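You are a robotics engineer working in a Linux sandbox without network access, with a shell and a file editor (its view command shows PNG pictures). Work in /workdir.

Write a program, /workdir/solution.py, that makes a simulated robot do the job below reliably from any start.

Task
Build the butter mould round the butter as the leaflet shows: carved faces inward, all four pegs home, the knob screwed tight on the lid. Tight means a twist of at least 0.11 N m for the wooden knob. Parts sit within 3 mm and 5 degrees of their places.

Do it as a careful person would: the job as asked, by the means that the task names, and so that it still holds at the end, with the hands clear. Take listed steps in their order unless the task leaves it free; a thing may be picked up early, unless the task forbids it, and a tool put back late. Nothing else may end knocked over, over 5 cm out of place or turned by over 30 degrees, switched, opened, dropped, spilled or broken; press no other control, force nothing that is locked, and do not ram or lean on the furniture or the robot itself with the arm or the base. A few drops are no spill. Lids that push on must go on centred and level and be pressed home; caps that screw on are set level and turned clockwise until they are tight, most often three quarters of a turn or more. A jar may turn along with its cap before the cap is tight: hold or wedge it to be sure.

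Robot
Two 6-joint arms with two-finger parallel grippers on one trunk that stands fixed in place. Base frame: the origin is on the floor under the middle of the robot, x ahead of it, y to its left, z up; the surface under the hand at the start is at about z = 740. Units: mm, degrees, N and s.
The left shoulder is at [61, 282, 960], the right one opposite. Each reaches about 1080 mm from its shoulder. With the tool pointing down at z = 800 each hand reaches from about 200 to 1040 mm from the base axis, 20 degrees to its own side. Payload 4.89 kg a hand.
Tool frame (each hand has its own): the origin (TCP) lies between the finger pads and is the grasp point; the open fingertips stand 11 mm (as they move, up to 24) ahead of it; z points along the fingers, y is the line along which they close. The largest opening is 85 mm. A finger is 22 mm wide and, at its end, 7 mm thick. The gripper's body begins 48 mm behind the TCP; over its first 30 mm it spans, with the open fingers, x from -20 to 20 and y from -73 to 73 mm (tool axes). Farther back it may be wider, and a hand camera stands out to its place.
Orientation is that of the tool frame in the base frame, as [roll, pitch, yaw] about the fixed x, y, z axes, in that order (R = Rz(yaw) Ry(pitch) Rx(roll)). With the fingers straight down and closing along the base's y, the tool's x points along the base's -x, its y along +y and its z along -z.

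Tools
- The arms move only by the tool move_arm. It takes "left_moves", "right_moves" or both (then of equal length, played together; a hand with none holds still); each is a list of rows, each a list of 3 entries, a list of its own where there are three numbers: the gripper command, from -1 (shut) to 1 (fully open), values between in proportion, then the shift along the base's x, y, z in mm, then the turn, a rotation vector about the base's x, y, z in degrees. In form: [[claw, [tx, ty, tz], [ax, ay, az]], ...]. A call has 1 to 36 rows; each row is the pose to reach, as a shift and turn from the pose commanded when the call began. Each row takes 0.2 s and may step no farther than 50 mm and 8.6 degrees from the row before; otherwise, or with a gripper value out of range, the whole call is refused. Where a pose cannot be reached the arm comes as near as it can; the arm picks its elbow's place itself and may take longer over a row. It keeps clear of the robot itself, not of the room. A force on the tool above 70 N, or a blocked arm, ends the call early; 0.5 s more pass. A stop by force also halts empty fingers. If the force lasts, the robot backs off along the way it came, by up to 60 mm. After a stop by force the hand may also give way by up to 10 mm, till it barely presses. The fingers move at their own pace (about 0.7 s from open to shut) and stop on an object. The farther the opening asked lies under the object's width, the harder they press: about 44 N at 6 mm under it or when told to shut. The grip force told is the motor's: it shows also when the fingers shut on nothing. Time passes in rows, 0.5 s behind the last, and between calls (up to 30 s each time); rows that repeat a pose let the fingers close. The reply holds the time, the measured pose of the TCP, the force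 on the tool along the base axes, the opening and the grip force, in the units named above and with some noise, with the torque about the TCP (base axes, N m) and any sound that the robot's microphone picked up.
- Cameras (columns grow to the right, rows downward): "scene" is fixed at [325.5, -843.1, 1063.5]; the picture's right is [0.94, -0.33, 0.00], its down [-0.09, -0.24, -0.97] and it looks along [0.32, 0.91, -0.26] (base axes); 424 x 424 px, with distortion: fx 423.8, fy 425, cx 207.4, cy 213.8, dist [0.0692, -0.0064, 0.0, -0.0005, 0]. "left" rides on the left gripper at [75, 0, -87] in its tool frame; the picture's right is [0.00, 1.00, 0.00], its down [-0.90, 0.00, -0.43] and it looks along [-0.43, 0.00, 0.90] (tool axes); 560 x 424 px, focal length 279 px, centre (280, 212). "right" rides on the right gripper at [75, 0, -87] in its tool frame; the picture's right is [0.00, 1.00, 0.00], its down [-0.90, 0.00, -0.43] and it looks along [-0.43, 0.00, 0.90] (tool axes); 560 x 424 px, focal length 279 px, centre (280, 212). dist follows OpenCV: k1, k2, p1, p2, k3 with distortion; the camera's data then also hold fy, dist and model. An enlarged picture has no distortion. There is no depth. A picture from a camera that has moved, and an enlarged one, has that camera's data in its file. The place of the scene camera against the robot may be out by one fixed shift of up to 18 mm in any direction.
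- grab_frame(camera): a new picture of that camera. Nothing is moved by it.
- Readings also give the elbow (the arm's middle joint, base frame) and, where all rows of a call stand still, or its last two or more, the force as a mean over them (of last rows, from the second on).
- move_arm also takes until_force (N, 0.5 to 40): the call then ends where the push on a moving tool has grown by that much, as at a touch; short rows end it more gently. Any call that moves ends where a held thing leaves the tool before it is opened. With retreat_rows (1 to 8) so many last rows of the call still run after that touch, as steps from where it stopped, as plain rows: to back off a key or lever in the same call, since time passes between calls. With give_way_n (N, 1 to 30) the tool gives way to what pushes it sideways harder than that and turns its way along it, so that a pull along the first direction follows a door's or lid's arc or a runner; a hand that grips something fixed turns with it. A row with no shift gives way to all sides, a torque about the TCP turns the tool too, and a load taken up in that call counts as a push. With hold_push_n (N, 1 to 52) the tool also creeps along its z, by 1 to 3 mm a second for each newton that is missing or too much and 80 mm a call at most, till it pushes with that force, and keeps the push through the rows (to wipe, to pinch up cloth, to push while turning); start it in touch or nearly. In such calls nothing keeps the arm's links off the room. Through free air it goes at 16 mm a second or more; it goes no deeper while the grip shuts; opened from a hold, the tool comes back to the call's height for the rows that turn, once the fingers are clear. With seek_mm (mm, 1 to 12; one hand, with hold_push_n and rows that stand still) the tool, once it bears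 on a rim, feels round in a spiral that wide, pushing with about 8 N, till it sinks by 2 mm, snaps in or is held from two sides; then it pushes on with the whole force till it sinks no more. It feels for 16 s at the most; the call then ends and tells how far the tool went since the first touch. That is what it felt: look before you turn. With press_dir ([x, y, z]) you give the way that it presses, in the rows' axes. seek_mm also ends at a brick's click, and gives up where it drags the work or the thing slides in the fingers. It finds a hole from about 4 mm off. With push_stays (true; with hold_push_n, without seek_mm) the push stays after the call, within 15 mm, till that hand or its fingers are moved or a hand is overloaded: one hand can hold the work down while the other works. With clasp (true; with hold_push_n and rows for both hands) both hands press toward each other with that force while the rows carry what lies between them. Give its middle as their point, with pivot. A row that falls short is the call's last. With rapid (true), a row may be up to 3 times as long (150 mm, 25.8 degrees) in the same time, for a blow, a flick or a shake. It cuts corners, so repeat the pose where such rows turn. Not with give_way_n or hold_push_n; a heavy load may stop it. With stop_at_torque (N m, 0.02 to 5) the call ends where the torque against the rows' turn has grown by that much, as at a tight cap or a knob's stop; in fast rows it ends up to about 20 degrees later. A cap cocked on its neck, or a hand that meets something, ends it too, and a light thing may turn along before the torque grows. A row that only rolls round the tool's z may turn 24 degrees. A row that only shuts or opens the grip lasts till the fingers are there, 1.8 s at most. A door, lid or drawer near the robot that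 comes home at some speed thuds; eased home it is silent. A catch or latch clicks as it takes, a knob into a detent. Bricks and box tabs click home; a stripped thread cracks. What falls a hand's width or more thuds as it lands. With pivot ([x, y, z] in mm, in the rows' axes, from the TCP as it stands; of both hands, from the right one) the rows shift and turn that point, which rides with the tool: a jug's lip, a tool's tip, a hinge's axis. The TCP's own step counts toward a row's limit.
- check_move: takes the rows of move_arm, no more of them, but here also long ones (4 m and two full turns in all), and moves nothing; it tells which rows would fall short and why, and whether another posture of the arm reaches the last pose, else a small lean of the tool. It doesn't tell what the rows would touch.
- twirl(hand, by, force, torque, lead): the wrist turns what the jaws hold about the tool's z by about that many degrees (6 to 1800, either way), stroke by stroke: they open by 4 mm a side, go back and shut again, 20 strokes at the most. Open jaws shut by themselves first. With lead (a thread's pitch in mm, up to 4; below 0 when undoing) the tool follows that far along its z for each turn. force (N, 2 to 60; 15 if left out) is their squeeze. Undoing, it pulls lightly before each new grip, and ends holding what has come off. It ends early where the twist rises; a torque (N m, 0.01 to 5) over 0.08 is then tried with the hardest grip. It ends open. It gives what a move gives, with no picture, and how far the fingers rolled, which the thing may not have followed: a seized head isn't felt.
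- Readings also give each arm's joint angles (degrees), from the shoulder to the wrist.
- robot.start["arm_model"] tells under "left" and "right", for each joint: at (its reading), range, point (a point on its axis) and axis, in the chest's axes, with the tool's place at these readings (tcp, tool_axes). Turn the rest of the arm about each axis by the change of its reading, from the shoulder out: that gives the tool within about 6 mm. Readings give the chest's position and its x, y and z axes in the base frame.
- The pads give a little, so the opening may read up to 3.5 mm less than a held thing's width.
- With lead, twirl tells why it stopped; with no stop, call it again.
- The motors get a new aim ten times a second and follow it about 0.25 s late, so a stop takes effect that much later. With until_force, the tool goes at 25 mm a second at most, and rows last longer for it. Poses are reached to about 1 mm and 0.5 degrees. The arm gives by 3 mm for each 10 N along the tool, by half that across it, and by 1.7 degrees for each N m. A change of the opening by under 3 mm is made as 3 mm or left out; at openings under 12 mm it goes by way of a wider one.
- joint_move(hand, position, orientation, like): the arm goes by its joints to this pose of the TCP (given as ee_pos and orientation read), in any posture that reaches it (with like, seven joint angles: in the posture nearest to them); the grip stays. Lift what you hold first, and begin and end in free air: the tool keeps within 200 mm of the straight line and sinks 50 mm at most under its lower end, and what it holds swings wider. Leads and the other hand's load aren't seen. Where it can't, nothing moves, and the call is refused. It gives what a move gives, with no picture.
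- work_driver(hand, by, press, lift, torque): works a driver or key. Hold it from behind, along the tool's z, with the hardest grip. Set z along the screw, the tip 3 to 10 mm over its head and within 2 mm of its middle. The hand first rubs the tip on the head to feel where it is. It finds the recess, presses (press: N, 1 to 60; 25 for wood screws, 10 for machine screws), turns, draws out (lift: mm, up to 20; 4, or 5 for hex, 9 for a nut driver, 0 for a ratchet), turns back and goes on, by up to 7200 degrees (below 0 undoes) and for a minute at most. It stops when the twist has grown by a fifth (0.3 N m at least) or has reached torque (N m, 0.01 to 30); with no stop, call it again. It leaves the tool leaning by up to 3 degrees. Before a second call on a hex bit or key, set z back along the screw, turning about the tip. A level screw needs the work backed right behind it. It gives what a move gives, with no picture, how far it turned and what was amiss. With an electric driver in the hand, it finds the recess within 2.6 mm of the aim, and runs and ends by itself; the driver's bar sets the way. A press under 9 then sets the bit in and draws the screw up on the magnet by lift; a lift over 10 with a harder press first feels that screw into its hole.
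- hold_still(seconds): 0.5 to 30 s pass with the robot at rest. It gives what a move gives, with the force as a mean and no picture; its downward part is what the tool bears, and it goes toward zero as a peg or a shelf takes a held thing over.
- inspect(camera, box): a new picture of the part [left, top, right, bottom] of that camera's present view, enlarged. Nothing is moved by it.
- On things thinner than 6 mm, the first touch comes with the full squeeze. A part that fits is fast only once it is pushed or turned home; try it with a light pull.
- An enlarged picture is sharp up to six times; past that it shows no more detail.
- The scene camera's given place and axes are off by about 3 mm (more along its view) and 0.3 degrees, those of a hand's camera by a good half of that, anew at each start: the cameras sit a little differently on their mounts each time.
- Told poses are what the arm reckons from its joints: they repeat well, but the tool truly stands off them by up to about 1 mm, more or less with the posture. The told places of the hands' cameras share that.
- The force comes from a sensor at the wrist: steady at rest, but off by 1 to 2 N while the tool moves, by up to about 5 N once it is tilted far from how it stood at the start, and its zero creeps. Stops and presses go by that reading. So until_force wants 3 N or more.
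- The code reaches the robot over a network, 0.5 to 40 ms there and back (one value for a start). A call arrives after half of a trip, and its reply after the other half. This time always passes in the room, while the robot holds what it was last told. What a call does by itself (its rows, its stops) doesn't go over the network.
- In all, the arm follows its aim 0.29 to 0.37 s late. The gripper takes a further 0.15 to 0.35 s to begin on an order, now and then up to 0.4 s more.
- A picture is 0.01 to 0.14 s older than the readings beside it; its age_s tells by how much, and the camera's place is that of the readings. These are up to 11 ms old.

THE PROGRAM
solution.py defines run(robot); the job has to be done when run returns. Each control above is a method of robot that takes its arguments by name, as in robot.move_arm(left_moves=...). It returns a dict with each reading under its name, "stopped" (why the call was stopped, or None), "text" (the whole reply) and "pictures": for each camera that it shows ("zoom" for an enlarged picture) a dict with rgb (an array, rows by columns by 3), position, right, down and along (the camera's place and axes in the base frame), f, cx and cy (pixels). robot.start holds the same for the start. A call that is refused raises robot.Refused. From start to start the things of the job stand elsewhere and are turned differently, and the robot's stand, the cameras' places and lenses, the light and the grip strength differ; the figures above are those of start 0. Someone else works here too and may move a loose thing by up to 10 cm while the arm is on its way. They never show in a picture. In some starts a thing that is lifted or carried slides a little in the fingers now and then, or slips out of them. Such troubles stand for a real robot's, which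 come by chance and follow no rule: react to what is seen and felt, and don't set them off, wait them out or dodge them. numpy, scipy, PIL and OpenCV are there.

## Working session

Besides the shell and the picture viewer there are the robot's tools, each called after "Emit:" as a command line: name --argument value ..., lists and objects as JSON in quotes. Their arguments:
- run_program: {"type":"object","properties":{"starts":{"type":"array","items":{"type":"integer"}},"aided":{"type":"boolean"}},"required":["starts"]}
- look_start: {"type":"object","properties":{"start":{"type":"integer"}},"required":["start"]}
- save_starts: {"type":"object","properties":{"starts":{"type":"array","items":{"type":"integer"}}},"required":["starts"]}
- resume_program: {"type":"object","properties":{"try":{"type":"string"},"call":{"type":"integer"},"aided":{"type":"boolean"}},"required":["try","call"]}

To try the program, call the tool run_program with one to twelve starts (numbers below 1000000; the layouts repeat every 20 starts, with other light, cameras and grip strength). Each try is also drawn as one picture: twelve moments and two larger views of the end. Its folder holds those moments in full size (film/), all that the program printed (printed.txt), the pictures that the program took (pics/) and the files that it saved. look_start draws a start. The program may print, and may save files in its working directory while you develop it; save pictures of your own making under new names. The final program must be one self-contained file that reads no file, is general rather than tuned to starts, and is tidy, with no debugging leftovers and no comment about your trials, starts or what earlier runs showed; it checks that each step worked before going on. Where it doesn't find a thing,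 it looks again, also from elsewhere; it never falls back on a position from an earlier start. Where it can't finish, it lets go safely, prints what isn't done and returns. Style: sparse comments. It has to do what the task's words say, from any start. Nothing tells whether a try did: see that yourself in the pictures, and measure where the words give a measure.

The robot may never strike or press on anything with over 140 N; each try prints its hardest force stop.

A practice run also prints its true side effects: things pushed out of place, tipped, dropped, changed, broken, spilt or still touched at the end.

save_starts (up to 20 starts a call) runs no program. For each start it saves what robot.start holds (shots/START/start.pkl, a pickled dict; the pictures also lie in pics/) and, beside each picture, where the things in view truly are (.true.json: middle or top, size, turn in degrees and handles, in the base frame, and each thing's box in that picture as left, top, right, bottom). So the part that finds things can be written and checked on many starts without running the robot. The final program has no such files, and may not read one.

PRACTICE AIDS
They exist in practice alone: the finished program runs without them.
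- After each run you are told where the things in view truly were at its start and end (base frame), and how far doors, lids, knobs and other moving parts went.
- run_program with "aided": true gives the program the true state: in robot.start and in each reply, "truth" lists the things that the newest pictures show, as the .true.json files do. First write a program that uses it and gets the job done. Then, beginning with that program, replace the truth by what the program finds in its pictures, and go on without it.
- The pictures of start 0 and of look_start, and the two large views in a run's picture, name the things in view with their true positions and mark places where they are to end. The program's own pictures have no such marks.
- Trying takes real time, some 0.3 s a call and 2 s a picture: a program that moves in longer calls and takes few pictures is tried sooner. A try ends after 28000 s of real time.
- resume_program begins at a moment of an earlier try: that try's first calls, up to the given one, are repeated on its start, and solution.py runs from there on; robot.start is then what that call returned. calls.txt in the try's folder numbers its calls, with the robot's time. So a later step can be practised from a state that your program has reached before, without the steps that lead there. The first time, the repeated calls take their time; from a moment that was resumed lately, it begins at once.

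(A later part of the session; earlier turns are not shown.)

```bash
cd /workdir; cat src/c_hand.py
```

```text
# ---------------------------------------------------------------- hands

CRUISE = 965.0
FOLDED, STRETCHED, STEEPEST = 230.0, 800.0, 63.0
BLOCKED = 1000.0

Posture = collections.namedtuple("Posture", "heading wrist inward stretch joints")


def slant_cost(frame):
    tilt = min(tilt_of(frame), STEEPEST)
    return tilt / 6 + (tilt / 20) ** 2


class Hand:
    """One arm: straight moves, the fingers and the camera."""

    def __init__(self, robot, side):
        self.robot, self.side = robot, side
        self.sign = 1 if side == "left" else -1
        self.shoulder = np.array([60.0, 420.0 * self.sign, 960.0])
        self.mount = np.eye(4)
        self.read(robot.start)
        self.aim, self.opening = self.at, 85.0
        self.wide = self.view_of(robot.start["pictures"][side])
        self.lens = inv(self.at) @ self.wide.told
        self.load = None

    def read(self, reply):
        side = self.side
        self.at = pose(*reply[side + "_ee_pos"], *reply[side + "_orientation"][::-1]) @ FLIP
        self.width = reply[side + "_grip_width"]
        self.squeeze = reply[side + "_finger_force"]
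        self.stopped = reply["stopped"]

    def posture(self, target):
        """How the arm stands with the hand at the target."""
        centre = carry(target, (0, 0, 242))
        x, y, _ = centre - self.shoulder
        heading = np.arctan2(y, x) + self.sign * np.arcsin(127 / max(np.hypot(x, y), 150))
        across = np.array([-np.sin(heading), np.cos(heading), 0])
        link = np.cross(across, target[:3, 2])
        link /= norm(link)
        forearm_end = centre - 100 * link + 127 * self.sign * across
        return Posture(np.degrees(heading), np.degrees(np.arctan2(-link @ target[:3, 1], link @ target[:3, 0])),
                       -self.sign * across @ target[:3, 2], norm(forearm_end - self.shoulder),
                       np.array([centre, centre - 100 * link, forearm_end]))

    def wrist(self, target):
        return self.posture(target).wrist

    def reaches(self, target):
        """Whether the hand can go down to the target from the cruising height, clear of the robot itself."""
        there, above = self.posture(target), self.posture(raised(target, max(CRUISE - target[2, 3], 0)))
        return (there.stretch > FOLDED and above.stretch < STRETCHED and abs(there.wrist) < 165
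                and there.inward < 0.72 and self.sign * there.heading > -56 and there.joints[0, 0] > 190)

    def leaned(self, target):
        """The target, leaning toward the shoulder as far as is needed to reach it."""
        heading = pose(yaw=self.posture(target).heading)
        for lean in range(0, 40, 4):
            at = heading @ pose(pitch=-lean) @ inv(heading) @ target
            at[:3, 3] = target[:3, 3]
            if self.posture(raised(at, max(CRUISE - at[2, 3], 0))).stretch < STRETCHED:
                break
        return at

    def strain(self, target):
        """How awkward the target is for the arm; BLOCKED or more if it is out of reach."""
        if tilt_of(target) > STEEPEST or not self.reaches(target):
            return BLOCKED + self.posture(target).stretch
        return slant_cost(target) + (self.wrist(target) / 60) ** 2

    def lookouts(self):
        spots = [(x, y * self.sign, 1080, 0) for x, y in ((500, 280), (700, 280), (820, 400), (560, 20), (560, 500))]
        spots += [(x, y * self.sign, 1040, 70 * self.sign) for y in (420, 160) for x in (450, 620, 780)]
        return [pose(*spot) for spot in spots]

    def easiest(self, targets):
        return min(targets, key=lambda target: abs(self.wrist(target)))

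    def send(self, poses, **stops):
        claw = float(np.clip(self.opening / 42.5 - 1, -1, 1))
        rows = [[claw, (at[:3, 3] - self.aim[:3, 3]).tolist(), turn_of(at @ inv(self.aim)).tolist()] for at in poses]
        self.read(self.robot.move_arm(**{self.side + "_moves": rows}, **stops))

    def path(self, target, step):
        """The next rows toward the target, turning the way the wrist can go, and whether they reach it."""
        start = self.aim
        before, after = self.posture(start), self.posture(target)
        turn = after.heading + after.wrist - before.heading - before.wrist
        lean = turn_of(pose(yaw=-turn) @ target @ inv(start))
        shift = target[:3, 3] - start[:3, 3]
        count = int(max(norm(shift) / step, (abs(turn) + norm(lean)) / 8)) + 1
        poses = []
        for share in np.arange(1, count + 1) / count:
            at = pose(yaw=turn * share) @ nudge(np.r_[0, 0, 0, lean * share]) @ start
            at[:3, 3] = start[:3, 3] + shift * share
            poses.append(at)
        limit = 20 if abs(turn) > 150 else 34
        return poses[:limit], count <= limit

    def check_grip(self):
        if abs(self.width - self.load.grip.width) > 3 or self.squeeze < 2.5:
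            load, self.load = self.load, None
            raise Dropped(load.kind, self.at @ load.seat)

    def handle_stop(self):
        """Goes on after a stop only if the load merely slid in the fingers."""
        self.aim = self.at
        if not (self.load and "left the tool" in self.stopped):
            raise Trouble("the %s arm was stopped: %s" % (self.side, self.stopped))
        self.send([self.aim])
        self.check_grip()

    def go(self, target, step=45.0, settle=0):
        """Moves through free air."""
        for _ in range(10):
            poses, last = self.path(target, step)
            self.send(poses + poses[-1:] * settle)
            self.aim = poses[-1]
            error = self.at[:3, 3] - self.aim[:3, 3]
            if self.stopped:
                self.handle_stop()
            elif norm(error) > 2 or norm(turn_of(self.at @ inv(self.aim))) > 1.2:
                self.aim = self.at
            else:
                self.aim = pose(*error / 3) @ self.aim
                if last:
                    return
        raise Trouble("the %s arm cannot reach its place" % self.side)

    def feel(self, target, force, step=4.0):
        """Moves until it touches something; returns how far short of the target it ended."""
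        way = (target - self.aim)[:3, 3]
        way /= norm(way) + 1e-9
        last = False
        while not last:
            poses, last = self.path(target, step)
            self.send(poses, until_force=force)
            if not self.stopped:
                self.aim = poses[-1]
            elif "as was asked" in self.stopped:
                self.aim = pose(*way * (way @ (self.at - self.aim)[:3, 3])) @ self.aim
                break
            else:
                self.handle_stop()
                last = False
        return way @ (target - self.at)[:3, 3]

    def grip(self, opening):
        self.opening = opening
        self.send([self.aim])

    def rise(self, height=CRUISE, step=45.0):
        if self.aim[2, 3] < height - 3:
            self.go(raised(self.aim, height - self.aim[2, 3]), step)

    def travel(self, target, opening=None):
        """Goes up, across and down to the target, and comes to rest there; a slanting hand feels its way down."""
        far = apart(self.aim, target) > 12 or norm(turn_of(target @ inv(self.aim))) > 12
        if far:
            self.rise()
        if opening is not None and not self.load:
            self.opening = opening
        if far and target[2, 3] < CRUISE - 3:
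            self.go(raised(target, CRUISE - target[2, 3]))
            if tilt_of(target) > 26 and self.feel(target, 6, 5) > 3:
                raise Trouble("the %s hand met something on its way down" % self.side)
        self.go(target, settle=2)

    def park(self):
        spot = pose(400, 480 * self.sign, 1080)
        if apart(self.aim, spot) > 10:
            self.travel(spot, 85)

    def view_of(self, picture):
        return View(picture, self.mount, self.at, self.width)

    def look(self, points=None):
        """A picture, enlarged round the points if any are given."""
        if points is not None:
            pixels = self.wide.project(points, self.at @ self.lens)
            low, high = np.maximum(pixels.min(0) - 25, 0), np.minimum(pixels.max(0) + 25, self.wide.size)
            if (high - low).min() > 40 and ((high - low) / self.wide.size).max() < 0.8:
                reply = self.robot.inspect(camera=self.side, box=[int(edge) for edge in (*low, *high)])
                return self.view_of(reply["pictures"]["zoom"])
        return self.view_of(self.robot.grab_frame(camera=self.side)["pictures"][self.side])

    def take(self, kind, at, grip):
        """Brings the open fingers round the part from close by and shuts them."""
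        target = at @ grip.frame
        start = target @ pose(z=grip.standoff)
        self.go(start, settle=1)
        if self.feel(target, 6, 5) < 2.5:
            self.grip(kind.shut)
            if self.squeeze > 2.5 and abs(self.width - grip.width) < 3:
                x, _, z = (inv(self.at) @ target)[:3, 3]
                self.load = Load(kind, grip, pose(x, 0, z) @ inv(grip.frame), at)
                return
            self.grip(grip.width + grip.margin)
        self.go(start, 15)
        raise Trouble("the fingers did not get round the %s" % kind.name)

    def check_load(self, view):
        """Sees whether the part has slid in the fingers: along them, or else in any way."""
        self.check_grip()
        load = self.load
        guess = self.at @ load.seat
        sunk = fit(view, load.kind.shape, guess, (0, 0, 12, 0, 0, 0), frame=self.at, slack=0.15)
        slanting = tilt_of(load.grip.frame) > 26
        if slanting or sunk.score < SURE + 0.05:
            swung = fit(view, load.kind.shape, guess, (8, 0, 15, 0, 20, 0), frame=self.at, slack=0.15)
            if swung.score > max(sunk.score + (0.02 if slanting else 0.15), SURE):
                load.seat = inv(self.at) @ swung.at
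                return
        drop = (inv(self.at) @ sunk.at - load.seat)[2, 3]
        if sunk.score > SEEN and abs(drop) > 1.5:
            load.seat = raised(load.seat, drop)

    def lower(self, target, force):
        """Goes down until the load bears with that force, slowly from a little above the target on."""
        if self.feel(raised(target, 8), force, 3) < 1.5:
            self.feel(raised(target, -12 - force / 2), force, 1.2 if force > 4 else 0.8)

    def wiggle(self, force):
        """Feels round for the hole under a load that bears on its rim, and pushes it in."""
        self.send([self.aim] * 3, hold_push_n=force, seek_mm=3, press_dir=[0, 0, -1])
        self.aim = self.at

    def release(self):
        grip, self.load = self.load.grip, None
        self.grip(grip.width + min(grip.margin, 11))
        self.go(self.aim @ pose(z=grip.standoff + 5), 15)

    def put_down(self, at):
        """Sets the load down in that pose, turning it only when it is well on its way."""
        self.rise()
        self.go(pose(*0.4 * (at @ inv(self.load.seat) - self.aim)[:2, 3]) @ self.aim)
        self.travel(raised(at @ inv(self.load.seat), 45))
        self.check_load(self.look())
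        target = at @ inv(self.load.seat)
        self.go(raised(target, 30), 20, settle=1)
        self.lower(target, 4)
        self.release()

    def twirl(self, angle, pitch, **how):
        """Turns the thing between the fingers along its thread, and returns what the robot tells."""
        start = self.aim
        reply = self.robot.twirl(hand=self.side, by=angle, lead=pitch * np.sign(angle), **how)
        self.read(reply)
        self.aim, self.opening = self.at, 0 if self.squeeze > 2.5 else self.width
        self.go(raised(start, min((self.at - start)[2, 3], pitch * abs(angle) / 360)), settle=1)
        return reply["text"]
```

```bash
cd /workdir; head -c 29000 src/d_job.py
```

```text
# ---------------------------------------------------------------- the bench

class Bench:
    """The two hands, the bed and what has been put on it."""

    def __init__(self, robot):
        self.hands = {side: Hand(robot, side) for side in ("left", "right")}
        self.hand = self.hands["left"]
        self.bed = None
        self.pieces = {}

    def take_turn(self, hand):
        for other in self.hands.values():
            if other is not hand:
                other.park()
        self.hand = hand
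        return hand

    def obstacles(self, but=None, bed=None):
        """The pieces and the held part, as shapes with their poses."""
        bed = self.bed if bed is None else bed
        things = [(piece.kind.shape, bed @ piece.at) for piece in self.pieces.values() if piece is not but]
        if self.hand.load:
            things.append((self.hand.load.kind.shape, self.hand.at @ self.hand.load.seat))
        return things

    def mould(self):
        return [(BED, self.bed)] + self.obstacles()[:len(self.pieces)]

    def on_mould(self, at):
        local = inv(self.bed) @ at
        return abs(local[0, 3]) < 110 and abs(local[1, 3]) < 90

    def find_bed(self):
        hand = self.hand
        first = pose(580, 0, 1060) if self.bed is None else pose(*self.bed[:2, 3], 1060)
        for lookout in [first, first @ pose(yaw=60 * hand.sign)] + hand.lookouts():
            hand.travel(hand.leaned(lookout), 85)
            view = hand.look()
            held = self.obstacles()[len(self.pieces):]
            for slab in detect(view, SLAB, pose(z=TABLE), lookout[:2, 3], 280, held, limit=4):
                guess = slab.at
                if self.bed is not None and abs(wrap(yaw_of(guess) - yaw_of(self.bed))) > 90:
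                    guess = guess @ HALF_TURN
                found = fit(view, BED, guess, (5, 5, 2, 0, 0, 2), self.obstacles(bed=guess))
                if found.score > SURE and found.count > 50:
                    self.bed = pose(*found.at[:2, 3], TABLE, yaw_of(found.at))
                    return
        raise Trouble("the marble bed was not found")

    def calibrate_camera(self, side):
        hand = self.take_turn(self.hands[side])
        if self.bed is None:
            self.find_bed()
        poses = [hand.leaned(self.bed @ pose(z=200, yaw=yaw)) for yaw in (0, 90, 180, 270)]
        poses = sorted(sorted(poses, key=lambda at: abs(hand.wrist(at)))[:3], key=hand.wrist)
        views, fits = [], []
        hand.travel(poses[0], 85)
        for at in poses:
            hand.go(at, settle=2)
            views.append(hand.look())
            fits.append(fit(views[-1], BED, self.bed, (7, 7, 4, 0, 0, 2), slack=0.7))
        if min(found.score for found in fits) > SURE:
            mount, bed, error = calibrate(views, fits)
            if error < 0.6:
                hand.mount, self.bed = mount, pose(*bed[:2, 3], TABLE, yaw_of(bed))
                return
        self.bed = None
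        raise Trouble("the %s camera could not be calibrated" % side)

    def measure(self, view, names):
        """Updates the bed and the named pieces from a view; False if the bed is not where it was."""
        found = fit(view, BED, self.bed, (3, 3, 0, 0, 0, 1), self.obstacles())
        if found.score < SURE or found.count < 25:
            return False
        self.bed = found.at
        for name in names:
            piece = self.pieces[name]
            guess, others = self.bed @ piece.at, self.obstacles(piece)
            found = fit(view, piece.kind.shape, guess, piece.kind.play, others)
            if found.score < SURE:
                farther = fit(view, piece.kind.shape, guess, 3 * piece.kind.play, others)
                found = farther if farther.score > found.score + 0.15 else found
            piece.seen = found.score > SEEN
            if piece.seen:
                piece.at = inv(self.bed) @ found.at
        return True

    def review(self, turn=0):
        """Measures the mould from above."""
        hand = self.hand
        for _ in range(3):
            hand.travel(hand.leaned(hand.easiest([self.bed @ pose(z=215, yaw=turn + yaw) for yaw in TWO_WAYS])), 85)
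            if self.measure(hand.look(), list(self.pieces)):
                return
            self.find_bed()
        raise Trouble("the mould could not be measured")


# ---------------------------------------------------------------- fetching

DETOUR, OTHER_HAND = 60.0, 25.0

Plan = collections.namedtuple("Plan", "cost hand at grip direct")


class Fetcher(Bench):
    """Finds the loose parts, however they lie, and gets them into a grip that fits the mould."""

    def __init__(self, robot):
        super().__init__(robot)
        self.trails = collections.defaultdict(Trail)

    def scan(self, kind, lookout):
        """Looks once for parts that stand as they are stored."""
        hand = self.take_turn(self.hands[kind.side])
        hand.travel(hand.leaned(lookout), 85)
        fits = detect(hand.look(), kind.shape, kind.stored, lookout[:2, 3], 330, self.obstacles(),
                      turns=1 if kind.round else 180, limit=8)
        trail = self.trails[kind]
        trail.room = None
        trail.leads = [found.at for found in fits
                       if found.score > SURE and found.count > 30 and not self.on_mould(found.at)]

    def look_round(self, centre):
        hand = self.hand
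        above = pose(*np.clip(centre, (330, -650), (820, 650)), 1030)
        above = above @ pose(yaw=hand.posture(above).heading)
        views = []
        for turn in (-135, -45, 45, 135):
            hand.travel(hand.leaned(above @ pose(yaw=turn) @ pose(-70)), 85)
            views.append(hand.look())
        return Surroundings(views, centre, self.bed)

    def survey(self, kind, lost_at):
        """Looks from four sides for parts that lie in any way."""
        trail, centre = self.trails[kind], lost_at[:2, 3]
        loose = kind.count - sum(piece.kind is kind for piece in self.pieces.values())
        for _ in range(2):
            self.take_turn(self.hands["left" if centre[1] > 0 else "right"])
            trail.room = self.look_round(centre)
            fits = search(trail.room.views, kind.shape, centre, self.mould(), loose)
            trail.leads = [self.at_rest(kind, found.at, lost_at) for found in fits if found.score > SEEN]
            nearest = min((at[:2, 3] for at in trail.leads), key=lambda spot: norm(spot - centre), default=centre)
            if norm(nearest - centre) < 110:
                return
            centre = nearest

    @staticmethod
    def at_rest(kind, at, lost_at):
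        """Tidies a fitted pose: on the table rather than in it, and with its foot toward where it fell."""
        gap = carry(at, kind.shape.corners)[:, 2].min() - TABLE
        at = raised(at, -gap if gap < 2 else 0)
        if kind.round:
            at = at @ pose(yaw=np.degrees(np.arctan2(at[2, 1], at[2, 0])))
        return min((at @ twin for twin in kind.twins), key=lambda each: norm(each[:3, 3] - (*lost_at[:2, 3], TABLE)))

    def lose(self, kind, at):
        """Notes that a part is somewhere near a place; only the other pegs in their block cannot have moved."""
        trail = self.trails[kind]
        trail.haunts.insert(0, at)
        if kind is not LOCKING_PEG or trail.room or self.on_mould(at):
            trail.leads = []

    @staticmethod
    def effort(hand, target, grip, things, room=None):
        """How awkward and risky a pose of the hand is."""
        cost = hand.strain(target)
        if cost >= BLOCKED:
            return cost
        points = carry(raised(target, 1), grip.sweep)
        if points[:, 2].min() < TABLE + 1.2 or share_inside(points, things):
            return BLOCKED
        if room:
            arm = hand.posture(target).joints[:, None] + box(both(45), both(45), both(45))
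            cost += 2 * room.risk(np.vstack([points, *arm]))
        return cost

    def delivery(self, hand, kind, grip, goal):
        """The effort of bringing a part to its goal with that grip, and the turn of the part that takes least."""
        if not grip.final:
            return BLOCKED, 0
        place, mould = self.bed @ goal(), self.mould()
        return min((self.effort(hand, place @ pose(yaw=turn) @ grip.frame, grip, mould), turn) for turn in kind.turns)

    def best_plan(self, kind, at, others, deliveries):
        """The best way to pick up a part; without a survey only a steep grip straight to the mould will do."""
        trail = self.trails[kind]
        things = self.mould() + others
        covered = share_inside(carry(raised(at, 12), kind.shape.core), others) > 0.02
        best = Plan(BLOCKED, None, at, None, False)
        for (hand, grip), delivery in deliveries.items():
            detour = DETOUR + slant_cost(grip.frame) if trail.room else BLOCKED
            for twin in kind.twins:
                target = at @ twin @ grip.frame
                cost = grip.cost + min(delivery, detour) + OTHER_HAND * (hand.side != kind.side)
                cost += 40 * covered + 40 * (twin[2, 2] < 0)
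                if cost < best.cost and tilt_of(target) < (STEEPEST if trail.room else 26):
                    cost += self.effort(hand, target, grip, things, trail.room)
                    cost += 40 * sum(alike(target, miss) for miss in trail.misses)
                    if cost < best.cost:
                        best = Plan(cost, hand, at @ twin, grip, delivery < detour)
        return best

    def carved_way(self, at):
        """A standing side's pose with its carved face toward its -y, or None if no carving shows."""
        for guess in sorted((at, at @ HALF_TURN), key=lambda face: -face[0, 1]):
            self.hand.travel(self.hand.leaned(guess @ pose(0, -90, 190, 90)), 85)
            view = self.hand.look(carry(guess, SIDE.bounds))
            if fit(view, CARVED_FACE, guess, (4, 3, 2, 0, 0, 2)).score > SEEN + 0.05:
                return guess
        return None

    def choose(self, kind, deliveries):
        """Takes the best lead off the trail and returns the plan for it."""
        trail = self.trails[kind]
        if kind is CARVED_SIDE:
            trail.leads.sort(key=lambda at: at[0, 3])
        things = [(kind.shape, at) for at in trail.leads]
        plans = [self.best_plan(kind, at, things[:k] + things[k + 1:], deliveries) for k, at in enumerate(trail.leads)]
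        index = min(range(len(plans)), key=lambda k: plans[k].cost + 4 * k)
        plan = plans[index]
        del trail.leads[index], things[index]
        if kind is CARVED_SIDE and plan.direct:
            self.take_turn(plan.hand)
            carved = self.carved_way(plan.at) if tilt_of(plan.at) < 5 else None
            if carved is None:
                return self.best_plan(kind, plan.at, things, dict.fromkeys(deliveries, BLOCKED))
            return self.best_plan(kind, carved, things, deliveries)
        return plan

    def pick_up(self, kind, deliveries):
        """Follows the leads, then looks where parts were lost, where they are stored, and at last everywhere."""
        trail, home = self.trails[kind], self.hands[kind.side]
        searches = [(self.survey, at) for at in trail.haunts] + [(self.scan, at) for at in home.lookouts()]
        searches += [(self.survey, pose(x, y * home.sign)) for y in (260, 0, 520, -260) for x in (700, 440)]
        second_looks = 3
        while trail.leads or searches:
            if not trail.leads:
                look, place = searches.pop(0)
                look(kind, place)
                continue
            plan = self.choose(kind, deliveries)
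            if plan.hand:
                trail.misses.append(plan.at @ plan.grip.frame)
                try:
                    if self.close_in(kind, plan):
                        return
                except Dropped:
                    raise
                except Trouble:
                    self.lose(kind, plan.at)
                    raise
            if second_looks and (plan.hand or not trail.room):
                second_looks -= 1
                trail.leads = []
                searches.insert(0, (self.survey, plan.at))
                if not trail.room:
                    searches.insert(0, (self.scan, pose(*plan.at[:2, 3], 1040)))
        raise GiveUp("no %s was found that a hand can get" % kind.name)

    def close_in(self, kind, plan):
        """Measures the part from near by and lifts it; False if it is not there."""
        hand, grip, trail = self.take_turn(plan.hand), plan.grip, self.trails[kind]
        hand.travel(plan.at @ grip.frame @ pose(z=grip.standoff + 20), grip.width + grip.margin)
        view = hand.look(carry(plan.at, kind.shape.bounds))
        span = (7, 7, 0, 0, 0, 3 * kind.play[5] if tilt_of(plan.at) < 10 else 4)
        found = fit(view, kind.shape, plan.at, span, self.mould(), pose(*carry(plan.at, kind.shape.middle)))
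        if found.score < (SEEN if trail.room else SURE):
            return False
        hand.take(kind, found.at, grip)
        hand.load.for_mould = plan.direct
        trail.misses.pop()
        if trail.room:
            trail.leads = []
        hand.go(pose(*40 * (found.at if tilt_of(found.at) < 30 else UPRIGHT)[:3, 2]) @ hand.aim, 15)
        hand.rise()
        return True

    def set_aside(self, deliveries):
        """Puts the held part on open table, in the way that is best for picking it up again."""
        hand, load = self.hand, self.hand.load
        kind, trail = load.kind, self.trails[load.kind]
        room = trail.room = trail.room or self.look_round(np.array([500, 250 * hand.sign]))
        rests = [rest for rest in kind.rests if tilt_of(rest @ inv(load.seat)) < STEEPEST]
        options = [(3 * BLOCKED, load.source)]
        for spot, yaw, rest in itertools.product(room.open_spots(), range(0, 360, 45), rests):
            at = pose(*spot, yaw) @ rest
            cost = self.effort(hand, at @ inv(load.seat), load.grip, self.mould(), room)
            if cost < BLOCKED:
                cost += 5 * room.risk(carry(at, kind.shape.points)) + max(spot[0] - 600, 0) / 10
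                options.append((cost + self.best_plan(kind, at, [], deliveries).cost, at))
        at = min(options, key=lambda option: option[0])[1]
        hand.put_down(at)
        trail.leads = [at]

    def fetch(self, kind, goal):
        """The hand that now holds such a part so that it can bring it to the goal."""
        for _ in range(6):
            deliveries = {(hand, grip): self.delivery(hand, kind, grip, goal)[0]
                          for hand in self.hands.values() for grip in kind.grips}
            if not self.hand.load:
                self.pick_up(kind, deliveries)
            if self.hand.load.for_mould and deliveries[self.hand, self.hand.load.grip] < BLOCKED:
                return self.hand
            self.set_aside(deliveries)
        raise Trouble("the %s could not be gripped as the mould needs it" % kind.name)


# ---------------------------------------------------------------- the job

THREAD_PITCH, THREAD_LENGTH = 1.25, 7.5
KNOB_TORQUE = 0.25
HOMES = {**{"end %+d" % sx: (SLOT_X * sx, 0) for sx in (1, -1)}, "butter": (0, 0),
         **{"side %+d" % sy: (0, SIDE_Y * sy) for sy in (1, -1)},
         **{"peg %+d %+d" % (sx, sy): (SLOT_X * sx, HOLE_Y * sy) for sx in (1, -1) for sy in (1, -1)},
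         "lid": (0, 0), "knob": (0, 0)}


class Job(Fetcher):
    """The leaflet's steps. A goal is a function that gives a part's place on the bed as last measured."""

    def hover(self, goal, height, names):
        """Holds the part above its goal, measures both, and returns the hand's pose at the goal."""
        hand, load = self.hand, self.hand.load

        def target():
            return self.bed @ goal() @ pose(yaw=turn) @ inv(load.seat)

        reviewed = False
        for _ in range(6):
            cost, turn = self.delivery(hand, load.kind, load.grip, goal)
            if cost >= BLOCKED:
                break
            before = target()
            hand.travel(raised(before, height))
            view = hand.look()
            hand.check_load(view)
            if not self.measure(view, names) and not reviewed:
                self.review()
                reviewed = True
                continue
            change = inv(before) @ target()
            if norm((before - target())[:2, 3]) < 3 and norm(turn_of(change)) < 2:
                return target()
        raise Trouble("the %s does not come to rest over its place" % load.kind.name)

    def seat(self, kind, goal, start, force, margin, names=()):
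        """Fetches a part and lowers it from start mm above its place until it bears there.

        Where it sticks higher than the margin, a firm fit is wiggled in; then the part is tried
        a little farther along the fingers' faces.
        """
        hand = self.fetch(kind, goal)
        for shift in (0, 0, 2, -2, 4, -4):
            target = self.hover(goal, start + 8, names)
            target = pose(*shift * np.cross(target[:3, 1], (0, 0, 1))) @ target
            hand.go(raised(target, start), 20, settle=1)
            hand.lower(target, force)
            if force > 10 and (hand.at - target)[2, 3] > margin:
                hand.wiggle(force + 5)
            hand.check_grip()
            if (hand.at - target)[2, 3] < margin:
                return hand
            hand.go(raised(target, start + 8), 15)
        hand.load.for_mould = False
        raise Trouble("the %s does not go into its place" % kind.name)

    def confirm(self, name, kind, goal, tolerance):
        """Lets go and looks, from two sides if need be, whether the part is in its place."""
        if self.hand.load:
            self.hand.release()
        piece = self.pieces[name] = Piece(kind, goal())
        try:
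            for turn in (0, 90):
                self.review(turn)
                off = inv(goal()) @ piece.at
                if piece.seen and (np.abs(off[:2, 3]) < tolerance).all() and abs(yaw_of(off)) < 4:
                    return
            raise Trouble("the %s is not in its place" % kind.name)
        except Trouble:
            del self.pieces[name]
            self.lose(kind, self.bed @ piece.at)
            raise

    def best_option(self, options, target_of):
        """Hands the work to the hand for which one of the options is easiest, and returns that option."""
        hand, option = min(itertools.product(self.hands.values(), options), key=lambda pair: (
            pair[0].strain(target_of(pair[1])) + OTHER_HAND * (pair[0] is not self.hand)))
        if hand is not self.hand:
            self.take_turn(hand)
            self.review()
        return option

    def add_end(self, sx):
        def slot():
            return pose(SLOT_X * sx, 0, MARBLE_TOP)

        self.seat(END_BOARD, slot, 26, 16, margin=6)
        self.confirm("end %+d" % sx, END_BOARD, slot, (2, 5))

    def add_butter(self):
        def base():
            return pose(z=BASE_TOP)

        self.seat(COLD_BUTTER, base, 72, 4, margin=15)
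        self.confirm("butter", COLD_BUTTER, base, (2.5, 2.5))

    def ends(self):
        return [self.pieces["end %+d" % sx].at for sx in (1, -1)]

    def side_place(self, sy, distance):
        """A side's pose in line with the tenons, at a distance from the middle of the end boards."""
        x = np.clip(np.mean([end[0, 3] for end in self.ends()]), -0.5, 0.5)
        y = max(sy * end[1, 3] for end in self.ends()) + distance
        return pose(x, sy * y, MARBLE_TOP, 0 if sy > 0 else 180)

    def threaded(self, sy):
        nearest = min(sy * end[1, 3] for end in self.ends())
        return sy * self.pieces["side %+d" % sy].at[1, 3] < nearest + TENON_TIP + 2

    def add_side(self, sy):
        """Stands a side on the marble clear of the tenons, threads it on and pushes it home."""
        def beside():
            return self.side_place(sy, TENON_TIP + 12)

        name = "side %+d" % sy
        if name in self.pieces:
            last_seen = self.pieces[name].at
            self.confirm(name, CARVED_SIDE, lambda: last_seen, (20, 30))
        else:
            self.seat(CARVED_SIDE, beside, 72, 5, margin=20, names=("end +1", "end -1"))
            self.confirm(name, CARVED_SIDE, beside, (20, 8))
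        if not self.threaded(sy):
            self.thread_side(sy)
        self.push_side(sy)

    def thread_side(self, sy):
        """Slides a standing side over the tenons, as far as the inner finger lets it."""
        piece = self.pieces["side %+d" % sy]
        grip = self.best_option(MIDDLE_GRIPS, lambda option: self.bed @ piece.at @ option.frame)
        hand, at = self.hand, self.bed @ piece.at
        hand.travel(at @ grip.frame @ pose(z=grip.standoff), grip.width + grip.margin)
        hand.take(CARVED_SIDE, at, grip)
        lined_up, threaded = self.side_place(sy, TENON_TIP + 10), self.side_place(sy, 58)
        if sy * piece.at[1, 3] > sy * lined_up[1, 3] - 4:
            hand.feel(self.bed @ lined_up @ inv(hand.load.seat), 8, 3)
        hand.feel(self.bed @ threaded @ inv(hand.load.seat), 6, 3)
        piece.at = inv(self.bed) @ hand.at @ hand.load.seat
        hand.release()
        self.review()
        if not piece.seen or not self.threaded(sy):
            raise Trouble("the side does not go over the tenons")

    def push_side(self, sy, lean=13.0, opening=45.0):
        """Pushes a side home with the fingertips, level with the base so that it does not tip."""
        piece = self.pieces["side %+d" % sy]

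        def fingertips(y, z):
            across, up = 11 * np.cos(np.radians(lean)), 11 * np.sin(np.radians(lean))
            frame = self.bed @ pose(0, sy * (y + 7.9 + across), z + up - 0.8, roll=-sy * lean)
            return frame @ pose(z=finger_reach(opening))

        start = sy * piece.at[1, 3] + 7
        spin = self.best_option((pose(yaw=90), pose(yaw=-90)), lambda option: fingertips(start, MARBLE_TOP) @ option)
        hand = self.hand
        hand.travel(fingertips(start, MARBLE_TOP + 80) @ spin, opening)
        if (hand.feel(fingertips(start, MARBLE_TOP + 5) @ spin, 6, 5) > 2
                or hand.feel(fingertips(start, MARBLE_TOP - 2.5) @ spin, 4, 1.2) > 5):
            raise Trouble("the fingers met something beside the side")
        level = MARBLE_TOP + max((hand.at - fingertips(start, MARBLE_TOP))[2, 3], 0) + 1.8
        hand.go(fingertips(start, level) @ spin)
        hand.feel(fingertips(SIDE_Y + 3, level) @ spin, 8, 3)
        hand.feel(fingertips(SIDE_Y - 1.5, level) @ spin, 5, 1)
        hand.go(fingertips(start, level + 5) @ spin, 15)
        piece.at = pose(piece.at[0, 3], sy * SIDE_Y, MARBLE_TOP, 0 if sy > 0 else 180)
        self.review()

    def slack(self, sy):
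        """How far the side stands out from home, or hides the holes, at its worse end."""
        side = self.pieces["side %+d" % sy].at
        faces = sorted(carry(side, [(x, 8, 0) for x in both(SLOT_X)]), key=lambda point: -point[0])
        return max(sy * face[1] - SIDE_Y - 8 - min(0, sy * end[1, 3]) for face, end in zip(faces, self.ends()))

    def close_sides(self):
        for _ in range(5):
            if max(self.slack(1), self.slack(-1)) < 1.5:
                return
            self.push_side(max((1, -1), key=lambda sy: sy * self.pieces["side %+d" % sy].at[1, 3]))
        if max(self.slack(1), self.slack(-1)) > 2.5:
            raise Trouble("the sides do not close")

    def add_peg(self, sx, sy):
        end, side = "end %+d" % sx, "side %+d" % sy

        def hole():
            x, y, _ = carry(self.pieces[end].at, (0, sy * HOLE_Y, 0))
            face = sy * carry(self.pieces[side].at, (sy * x, 8, 0))[1]
            y = np.clip((face + sy * y + 6) / 2, sy * y - 0.5, sy * y + 1.5)
            return pose(x, sy * y, MARBLE_TOP + TENON_TOP - SHANK)

        self.seat(LOCKING_PEG, hole, 60, 14, margin=10, names=(end, side))
        self.confirm("peg %+d %+d" % (sx, sy), LOCKING_PEG, hole, (4, 4))

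    def add_lid(self):
        walls = ("end +1", "end -1", "side +1", "side -1")

        def opening():
            sides = [self.pieces[name].at for name in walls[2:]]
            return pose(np.mean([end[0, 3] for end in self.ends()]), np.mean([side[1, 3] for side in sides]),
                        BASE_TOP + BUTTER.bounds[-1, 2], np.mean([wrap(yaw_of(side), 180) for side in sides]))

        self.seat(MOULD_LID, opening, 36, 4, margin=3.5, names=walls)
        self.confirm("lid", MOULD_LID, opening, (3, 3))

    def tighten(self, angle):
        """Turns the knob on; True once it resists with the torque asked for."""
        return "rose to the torque" in self.hand.twirl(angle, THREAD_PITCH, force=15, torque=KNOB_TORQUE)

    def add_knob(self):
        """Screws the knob on. If it binds after a few turns or never does, it is taken off again."""
        def screwed_down():
            return self.pieces["lid"].at @ pose(z=LID_TOP)

        hand = self.seat(WOODEN_KNOB, lambda: raised(screwed_down(), THREAD_LENGTH), 30, 5, margin=2.5, names=("lid",))
        load, hand.load = hand.load, None
        turns = next((turns for turns in range(0, 12, 2) if self.tighten(720)), 0)
        if turns < 4 or not self.tighten(90):
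            if not any("come off" in hand.twirl(-360, THREAD_PITCH, force=40) for _ in range(8)):
                raise GiveUp("the knob is jammed on its stud")
            hand.load = load
            raise Trouble("the knob does not screw down tight")
        self.pieces["knob"] = Piece(WOODEN_KNOB, screwed_down())

    def square_up(self):
        """Takes out the twist that tightening the knob leaves in the pegged frame."""
        self.hand.rise()
        self.review()
        for _ in range(2):
            sy = max((1, -1), key=self.slack)
            if self.slack(sy) > 1.3:
                self.push_side(sy, lean=20, opening=20)

    def attempt(self, step, *details):
        for tries_left in range(9, -1, -1):
            try:
                return step(*details)
            except Trouble as trouble:
                if not tries_left:
                    raise
                print("Trying again:", trouble)
                if isinstance(trouble, Dropped):
                    self.lose(trouble.kind, trouble.at)

    def build(self):
        for side in self.hands:
            self.attempt(self.calibrate_camera, side)
        for sx in (1, -1):
            self.attempt(self.add_end, sx)
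        self.attempt(self.add_butter)
        for sy in (1, -1):
            self.attempt(self.add_side, sy)
        self.attempt(self.close_sides)
        corners = itertools.product((1, -1), repeat=2)
        for sx, sy in sorted(corners, key=lambda signs: -carry(self.bed, (SLOT_X * signs[0], 150 * signs[1], 0))[0]):
            self.attempt(self.add_peg, sx, sy)
        self.attempt(self.add_lid)
        self.attempt(self.add_knob)
        self.attempt(self.square_up)

    def missing(self):
        """The parts that were not last seen in their places."""
        return [name for name, home in HOMES.items()
                if name not in self.pieces or norm(self.pieces[name].at[:2, 3] - home) > 3.5]

    def leave(self):
        """Puts down what is still held and moves the hands clear."""
        for _ in range(3):
            with contextlib.suppress(Trouble, self.hand.robot.Refused):
                if self.hand.load and self.hand.load.grip in MIDDLE_GRIPS:
                    self.hand.release()
                if self.hand.load:
                    self.set_aside({})
                self.hand.park()
                return


def run(robot):
    job = Job(robot)
    try:
        job.build()
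    except (Trouble, GiveUp, robot.Refused) as trouble:
        print("Stopped:", trouble)
    job.leave()
    print("Not in place: " + ", ".join(job.missing()) if job.missing() else "The mould is built.")
```

```bash
cd /workdir; cat src/z_debug.py; cat tmp/x_drop.py; cat tmp/sum.sh; cat tmp/ed.py; cat tmp/show.py; ls runs | tail -30; df -h /workdir | tail -1
```

```text
# ---- development hooks
import pickle, time, sys
import builtins
def print(*a):
    with open('log.txt', 'a') as f: builtins.print(*a, file=f)
    if str(a[0]).startswith(('Trying', 'Not', 'The ', 'Stopped')): builtins.print(*a)
np.set_printoptions(precision=1, suppress=True, linewidth=200)
_D = dict(n=0, view=None, truth=None, depth=0, t=0, calls=0, fits=[], t0=time.time())
_NAMES = {id(v): k for k, v in list(globals().items()) if isinstance(v, Shape)}
def _v6(T): return np.r_[T[:3, 3], yaw_of(T), tilt_of(T)]
def _flush():
    if _D['view'] is not None:
        pickle.dump(dict(_D['view'], fits=_D['fits']), open('v%03d.pkl' % _D['n'], 'wb'))
    _D['fits'] = []
_view_of = Hand.view_of
def view_of(self, picture):
    _flush(); _D['n'] += 1
    _D['view'] = dict(pic={k: v for k, v in picture.items()}, mount=self.mount, hand=self.at, width=self.width, truth=_D['truth'], side=self.side)
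    print('  view %d t=%.0f call %d %s at' % (_D['n'], _D['t'], _D['calls'], self.side), _v6(self.at), 'w', self.width, 'ff', self.squeeze, 'f %.0f' % picture['f'])
    return _view_of(self, picture)
Hand.view_of = view_of
_TN = dict(BED='marble bed', SLAB='marble bed', END='end board', SIDE='carved side', BUTTER='cold butter', PEG='locking peg', LID='mould lid', KNOB='wooden knob')
def _err(shape, at):
    c = carry(at, shape.middle); n = _NAMES.get(id(shape))
    tt = [t for t in _D['truth'] or [] if t['name'] == _TN.get(n)]
    if not tt: return ''
    t = min(tt, key=lambda t: norm(c - t['centre']))
    return 'err %s yaw %.1f tilt %s' % (c - t['centre'], wrap(yaw_of(at) - t['yaw'], 180), t['tilt'])
_fit = fit
def fit(view, shape, guess, span, others=(), frame=None, *a, **k):
    f = _fit(view, shape, guess, span, others, frame, *a, **k)
    if not _D['depth']:
        fr = guess if frame is None else frame
        d = inv(fr) @ f.at @ inv(guess) @ fr
        print('    fit %-6s %.2f/%d d' % (_NAMES.get(id(shape)), f.score, f.count), np.r_[d[:3, 3], turn_of(d)], _err(shape, f.at))
        _D['fits'].append(dict(name=_NAMES.get(id(shape)), at=f.at, score=f.score, matches=f.matches, guess=guess, span=span, frame=frame, others=[(_NAMES.get(id(s)), T) for s, T in others], k=k))
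    return f
_detect = detect
def detect(view, shape, *a, **k):
    _D['depth'] += 1
    fs = _detect(view, shape, *a, **k)
    _D['depth'] -= 1
    print('    detect', _NAMES.get(id(shape)), *['%.2f/%d@%d,%d' % (f.score, f.count, *f.at[:2, 3]) for f in fs])
    _D['fits'] += [dict(name=_NAMES.get(id(shape)), at=f.at, score=f.score, matches=f.matches, det=True) for f in fs]
    return fs
_cal = calibrate
def calibrate(v, f):
    m, b, e = _cal(v, f); print('    calib', m[:3, 3], turn_of(m).round(2).tolist(), _v6(b), 'rms %.2f' % e); return m, b, e
_feel = Hand.feel
def feel(self, target, force, *a, **k):
    r = _feel(self, target, force, *a, **k); print('    feel short %.1f' % r, 'STOP' if self.stopped else '', 'off', (self.at - target)[:3, 3], 'F', _D['F'][self.side], 'call', _D['calls']); return r
Hand.feel = feel
_grip = Hand.grip
def grip(self, o):
    _grip(self, o); print('    grip %.1f -> w %.1f ff %.1f' % (o, self.width, self.squeeze))
Hand.grip = grip
def _wrapm(name):
    o = getattr(Job, name)
    def w(self, *a, **k):
        print('>', name, self.hand.side, *[x for x in a if isinstance(x, (int, str))], 't=%.0f call %d real %.0f' % (_D['t'], _D['calls'], time.time() - _D['t0']))
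        r = o(self, *a, **k)
        if name == 'review': print('   ', *['%s %s' % (n, _v6(p.at)[[0, 1, 3]]) for n, p in self.pieces.items()])
        if name == 'survey': print('    leads', *['%s %s' % (_v6(at), _err(a[0].shape, at)) for at in self.trails[a[0]].leads])
        if name == 'choose': print('    plan %.0f' % r.cost, r.hand and r.hand.side, _v6(r.at), 'direct', r.direct, *(['grip', a[0].grips.index(r.grip), 'w', r.grip.width, 'lean %.0f' % tilt_of(r.grip.frame), 'tilt %.0f' % tilt_of(r.at @ r.grip.frame)] if r.hand else []))
        return r
    setattr(Job, name, w)
for _n in dir(Job):
    if _n.startswith('add_') or _n in ('push_side', 'thread_side', 'review', 'choose', 'survey', 'calibrate_camera', 'find_bed', 'close_sides', 'square_up', 'set_aside', 'leave'): _wrapm(_n)
_search = search
def search(views, shape, *a):
    fs = _search(views, shape, *a); print('    search', *['%.2f' % f.score for f in fs]); return fs
_put = Hand.put_down
def put_down(self, at):
    print('    put down at', _v6(at), 'hand', _v6(at @ inv(self.load.seat))); _put(self, at)
Hand.put_down = put_down
class _Spy:
    def __init__(s, r): s._r = r; s.start = r.start; s.Refused = r.Refused
    def __getattr__(s, n):
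        def call(**k):
            r = getattr(s._r, n)(**k); _D['calls'] += 1
            if r.get('pictures'): _D['truth'] = r.get('truth')
            if 't' in r: _D['t'] = r['t']
            if 'left_force' in r: _D['F'] = dict(left=r['left_force'], right=r['right_force'])
            ex = [l for l in r['text'].split('\n') if not l.startswith(('left', 'right', 'chest', 't:')) and 'as was asked' not in l and 'of its own' not in l and l]
            if ex and n not in ('grab_frame', 'inspect'): print('    !! call', _D['calls'], 't', _D['t'], n, ex, r.get('left_grip_width'), r.get('right_grip_width'))
            return r
        return call
_run = run
def run(robot):
    _D['truth'] = robot.start.get('truth')
    try: _run(_Spy(robot))
    finally:
        _flush(); print("real %.0f" % (time.time() - _D["t0"]))

def _drops(robot):
    rng = np.random.default_rng(int(robot.start['left_ee_pos'][0] * 10))
    job = Job(robot)
    truth = robot.start['truth']
    plan = [('right', WOODEN_KNOB, 'wooden knob'), ('right', MOULD_LID, 'mould lid'), ('right', LOCKING_PEG, 'locking peg'), ('right', LOCKING_PEG, 'locking peg'),
            ('right', END_BOARD, 'end board'), ('right', END_BOARD, 'end board'), ('left', CARVED_SIDE, 'carved side'), ('left', CARVED_SIDE, 'carved side'), ('left', COLD_BUTTER, 'cold butter')]
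    done = set()
    for k, (side, kind, name) in enumerate(plan):
        hand = job.take_turn(side)
        if side not in done:
            job.calibrate_camera(hand); done.add(side)
            hand.travel(pose(620, 300 * hand.sign, 1100), 85); hand.look()
            truth = _D['truth']
        tt = [t for t in truth if t['name'] == name and t['tilt'] < 2 and abs(t['foot_top_z'][0] - kind.rest[2, 3]) < 2]
        if not tt: continue
        t = tt[rng.integers(len(tt))]
        at = pose(*t['centre'][:2], kind.rest[2, 3], t['yaw'])
        grasp = min(kind.grasps, key=lambda g: abs(hand.wrist(at @ g)))
        try:
            job.take(hand, kind, at, grasp)
            h = rng.uniform(42, 100)
            hand.go(raised(hand.aim, 42), 15)
            s = rng.choice([0.15, 1])
            off = np.r_[rng.uniform(-12, 12) * s, rng.uniform(-25, 25) * s, 0, rng.uniform(-20, 20) * s, rng.uniform(-20, 20) * s, 0]
            hand.go(raised(hand.aim, h - 42) @ nudge(off))
            held = hand.at @ hand.load.seat
            hand.load = None
            hand.grip(85)
        except Trouble as e:
            print('Not', e); held = at; hand.load = None
        hand.rise()
        near = held[:3, 3]
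        base = pose(*near[:2], 1020)
        out = []
        for turn in (-135, -45, 45, 135):
            p = hand.leaned(base @ pose(yaw=hand.posture(base).heading + turn) @ pose(-70))
            hand.travel(p, 85)
            w = hand.look(); a = dict(_D['view'])
            z = hand.look(box(both(120), both(120), (0, 40)) + (*near[:2], TABLE)); b = dict(_D['view'])
            out.append((a, b))
        truth2 = out[-1][0]['truth']
        seen = {}
        for a, b in out:
            for t in a['truth']: seen[(t['name'], tuple(np.round(np.array(t['centre']) / 8)))] = t
        truth = list(seen.values()) + [t for t in truth if t['name'] != name]
        pickle.dump(dict(name=name, held=held, views=out, truth=list(seen.values()), side=side, bed=job.bed), open('drop%d.pkl' % k, 'wb'))
        _D['view'] = None
        print('The', name, [(t['centre'], t['tilt']) for t in seen.values() if t['name'] == name and (t['tilt'] > 2 or norm(np.array(t['centre'][:2]) - near[:2]) < 30)])
def _flush(): _D['fits'] = []
def run(robot):
    _D['truth'] = robot.start.get('truth')
    _drops(_Spy(robot))
#!/bin/bash
# summary of unusual lines in a batch
for d in /workdir/runs/$1_start*; do echo "== $(basename $d) $(tail -n1 $d/log.txt)"; grep -n -E "Trying|Not |!!|^The" $d/log.txt | grep -v "fingers rolled" | cut -c1-170
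awk '/^  view/{v=$2} /fit .* d \[/{ if (prev ~ /^  view/ && prev ~ /ff ([3-9]|[1-9][0-9])\./) { s=$0; sub(/.* d \[ */,"",s); split(s,a," +"); if (a[3]+0<-1.5 || a[3]+0>1.5) print "  slide? view", v, $2, $3, a[3] } } {prev=$0}' $d/log.txt; done
def sub(f,a,b):
    f='/workdir/src/'+{'a':'a_geometry','b':'b_vision','c':'c_hand','d':'d_job','z':'z_debug'}.get(f,f)+'.py'
    s=open(f).read(); assert s.count(a)==1,(f,a,s.count(a)); open(f,'w').write(s.replace(a,b))
import sys
exec(open('/workdir/tmp/vz.py').read())
def vload(run,n):
    d=ld(glob.glob(f'/workdir/runs/{run}/v{n:03d}.pkl')[0])
    return View(d['pic'],d['mount'],d['hand'],d['width']),d
def overlay(run,n,S=1.5,dots=True):
    v,d=vload(run,n)
    items=[(None,Fit(f['at'],f['score'],[f['matches']] if isinstance(f['matches'],tuple) and f['matches'] else f['matches'] or ())) for f in d['fits']] if dots else []
    im=draw(v,items,S)
    cv2.putText(im,f'{run}:{n}',(5,20),0,.6,(0,0,255),2)
    return im
def pad(ims):
    H=max(i.shape[0] for i in ims);W=max(i.shape[1] for i in ims)
    return [cv2.copyMakeBorder(i,0,H-i.shape[0],0,W-i.shape[1],0) for i in ims]
if __name__=='__main__':
    a=sys.argv[1:]
    run=a[0];S=float(a[1]);nc=int(a[2])
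    ims=[overlay(run,abs(int(n)),S,int(n)>0) for n in a[3:]]
    tile(pad(ims),nc,'/workdir/tmp/o.png')
029_start0
029_start10
029_start11
029_start8
030_start10
030_start11
030_start12
030_start13
030_start14
030_start15
030_start16
030_start17
030_start4
030_start5
030_start8
030_start9
031_start0
031_start1
031_start2
031_start3
031_start6
031_start7
031_start8
031_start9
032_start15
033_start12
033_start17
033_start4
033_start5
034_start17
/dev/vda        252G  4.1G   78G   6% /
```

```bash
cd /workdir; ls runs/034_start17 | head; tail -20 runs/034_start17/log.txt; cat runs/034_start17/printed.txt | tail; grep -n "left the tool" runs/03[03]_start*/log.txt | cut -c1-260
```

```text
calls.txt
film
film.png
log.txt
pics
printed.txt
reach.pkl
solution.py
v001.pkl
  view 1 t=0 call 0 left at [ 611.5  274.7 1024.     0.     0.1] w 85.1 ff 0.1 f 279
  view 2 t=0 call 0 right at [ 514.7 -314.8 1043.4   -0.     0. ] w 85.1 ff 0.1 f 279
500 118.74326610565186
runs/030_start17/log.txt:350:    !! call 322 t 514.3 move_arm ['stopped in row 3 (right hand): the held thing left the tool; the commanded pose is now the measured one'] 85.1 0.0
runs/030_start4/log.txt:92:    !! call 102 t 165.4 move_arm ['stopped in row 3 (left hand): the held thing left the tool; the commanded pose is now the measured one'] 0.0 85.1
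runs/030_start5/log.txt:31:    !! call 31 t 53.8 move_arm ['stopped in row 3 (right hand): the held thing left the tool; the commanded pose is now the measured one'] 85.3 0.0
runs/033_start17/log.txt:50:    !! call 53 t 88.9 move_arm ['heard: thud', 'stopped in row 3 (right hand): the held thing left the tool; the commanded pose is now the measured one'] 85.1 0.0
runs/033_start17/log.txt:459:    !! call 433 t 787.1 move_arm ['stopped in row 1 (right hand): the held thing left the tool; the commanded pose is now the measured one'] 85.1 0.0
runs/033_start4/log.txt:295:    !! call 273 t 437.5 move_arm ['stopped in row 3 (right hand): the held thing left the tool; the commanded pose is now the measured one'] 85.1 0.0
runs/033_start4/log.txt:378:    !! call 339 t 551.1 move_arm ['heard: thud', 'stopped in row 4 (right hand): the held thing left the tool; the commanded pose is now the measured one'] 85.1 0.0
runs/033_start4/log.txt:425:    !! call 393 t 1223.2 move_arm ['stopped in row 3 (right hand): the held thing left the tool; the commanded pose is now the measured one'] 85.1 0.0
runs/033_start4/log.txt:426:Trying again: the right arm was stopped: stopped in row 3 (right hand): the held thing left the tool; the commanded pose is now the measured one
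```

```bash
cd /workdir; for x in 030_start17:350 030_start4:92 030_start5:31 033_start17:50 033_start17:459 033_start4:295 033_start4:378; do d=${x%:*}; n=${x#*:}; echo "== $x"; sed -n "$((n-3)),$((n))p" runs/$d/log.txt | cut -c1-170; done; sed -n 50,54p runs/033_start17/calls.txt | cut -c1-300
```

```text
== 030_start17:350
    fit KNOB   0.90/48 d [-0.5  0.2  0.   0.   0.   0. ] err [-0.9  0.6  0. ] yaw -24.0 tilt 0
    feel short -0.2  off [-0.   0.1 -0.2] F [0.0, -0.1, 0.3] call 320
    grip 0.0 -> w 35.1 ff 32.5
    !! call 322 t 514.3 move_arm ['stopped in row 3 (right hand): the held thing left the tool; the commanded pose is now the measured one'] 85.1 0.0
== 030_start4:92
    fit SIDE   0.94/62 d [ 0.2 -0.8  0.   0.   0.   0. ] err [0.5 1.4 0.5] yaw 0.5 tilt 0
    feel short -0.2  off [ 0.2  0.1 -0.2] F [-0.3, -0.1, 0.1] call 99
    grip 0.0 -> w 16.0 ff 26.5
    !! call 102 t 165.4 move_arm ['stopped in row 3 (left hand): the held thing left the tool; the commanded pose is now the measured one'] 0.0 85.1
== 030_start5:31
    fit END    0.92/151 d [-0.1 -1.   0.   0.   0.  -0. ] err [-0.2 -0.2  0.5] yaw -0.1 tilt 0
    feel short 0.2  off [ 0.3 -0.2  0.2] F [0.1, 0.2, 0.4] call 29
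    grip 0.0 -> w 16.1 ff 22.5
    !! call 31 t 53.8 move_arm ['stopped in row 3 (right hand): the held thing left the tool; the commanded pose is now the measured one'] 85.3 0.0
== 033_start17:50
    fit END    0.95/151 d [-0.6 -0.2  0.   0.   0.  -0. ] err [0.1 0.5 0.5] yaw 0.4 tilt 0
    feel short -0.1  off [ 0.1  0.5 -0.1] F [0.0, -0.4, 0.5] call 50
    grip 0.0 -> w 15.9 ff 33.2
    !! call 53 t 88.9 move_arm ['heard: thud', 'stopped in row 3 (right hand): the held thing left the tool; the commanded pose is now the measured one'] 85.1 0.0
== 033_start17:459
> set_aside right t=755 call 431 real 2120
    put down at [ 502.5 -400.4  740.   165.     0. ] hand [ 489.9 -397.   778.4  -15.    50. ]
    !! call 432 t 786.6 move_arm ['heard: thud'] 85.1 31.1
    !! call 433 t 787.1 move_arm ['stopped in row 1 (right hand): the held thing left the tool; the commanded pose is now the measured one'] 85.1 0.0
== 033_start4:295
    fit PEG    0.75/69 d [-0.6 -0.8  0.   0.   0.  -2. ] err [-0.4  0.   0.5] yaw -0.2 tilt 0
    feel short 0.1  off [0.6 0.3 0.1] F [-0.9, -0.3, 0.1] call 271
    grip 0.0 -> w 11.2 ff 26.0
    !! call 273 t 437.5 move_arm ['stopped in row 3 (right hand): the held thing left the tool; the commanded pose is now the measured one'] 85.1 0.0
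== 033_start4:378
    fit KNOB   0.84/49 d [ 0.2 -0.2  0.   0.   0.   0. ] err [-0.8  0.3  0. ] yaw 3.0 tilt 0
    feel short 0.2  off [ 0.1 -0.1  0.2] F [-0.6, 0.2, 0.6] call 336
    grip 0.0 -> w 35.3 ff 25.9
    !! call 339 t 551.1 move_arm ['heard: thud', 'stopped in row 4 (right hand): the held thing left the tool; the commanded pose is now the measured one'] 85.1 0.0
50 84.9 s move_arm
51 86.3 s move_arm
52 87.5 s move_arm
53 88.9 s move_arm
54 89.7 s move_arm
```

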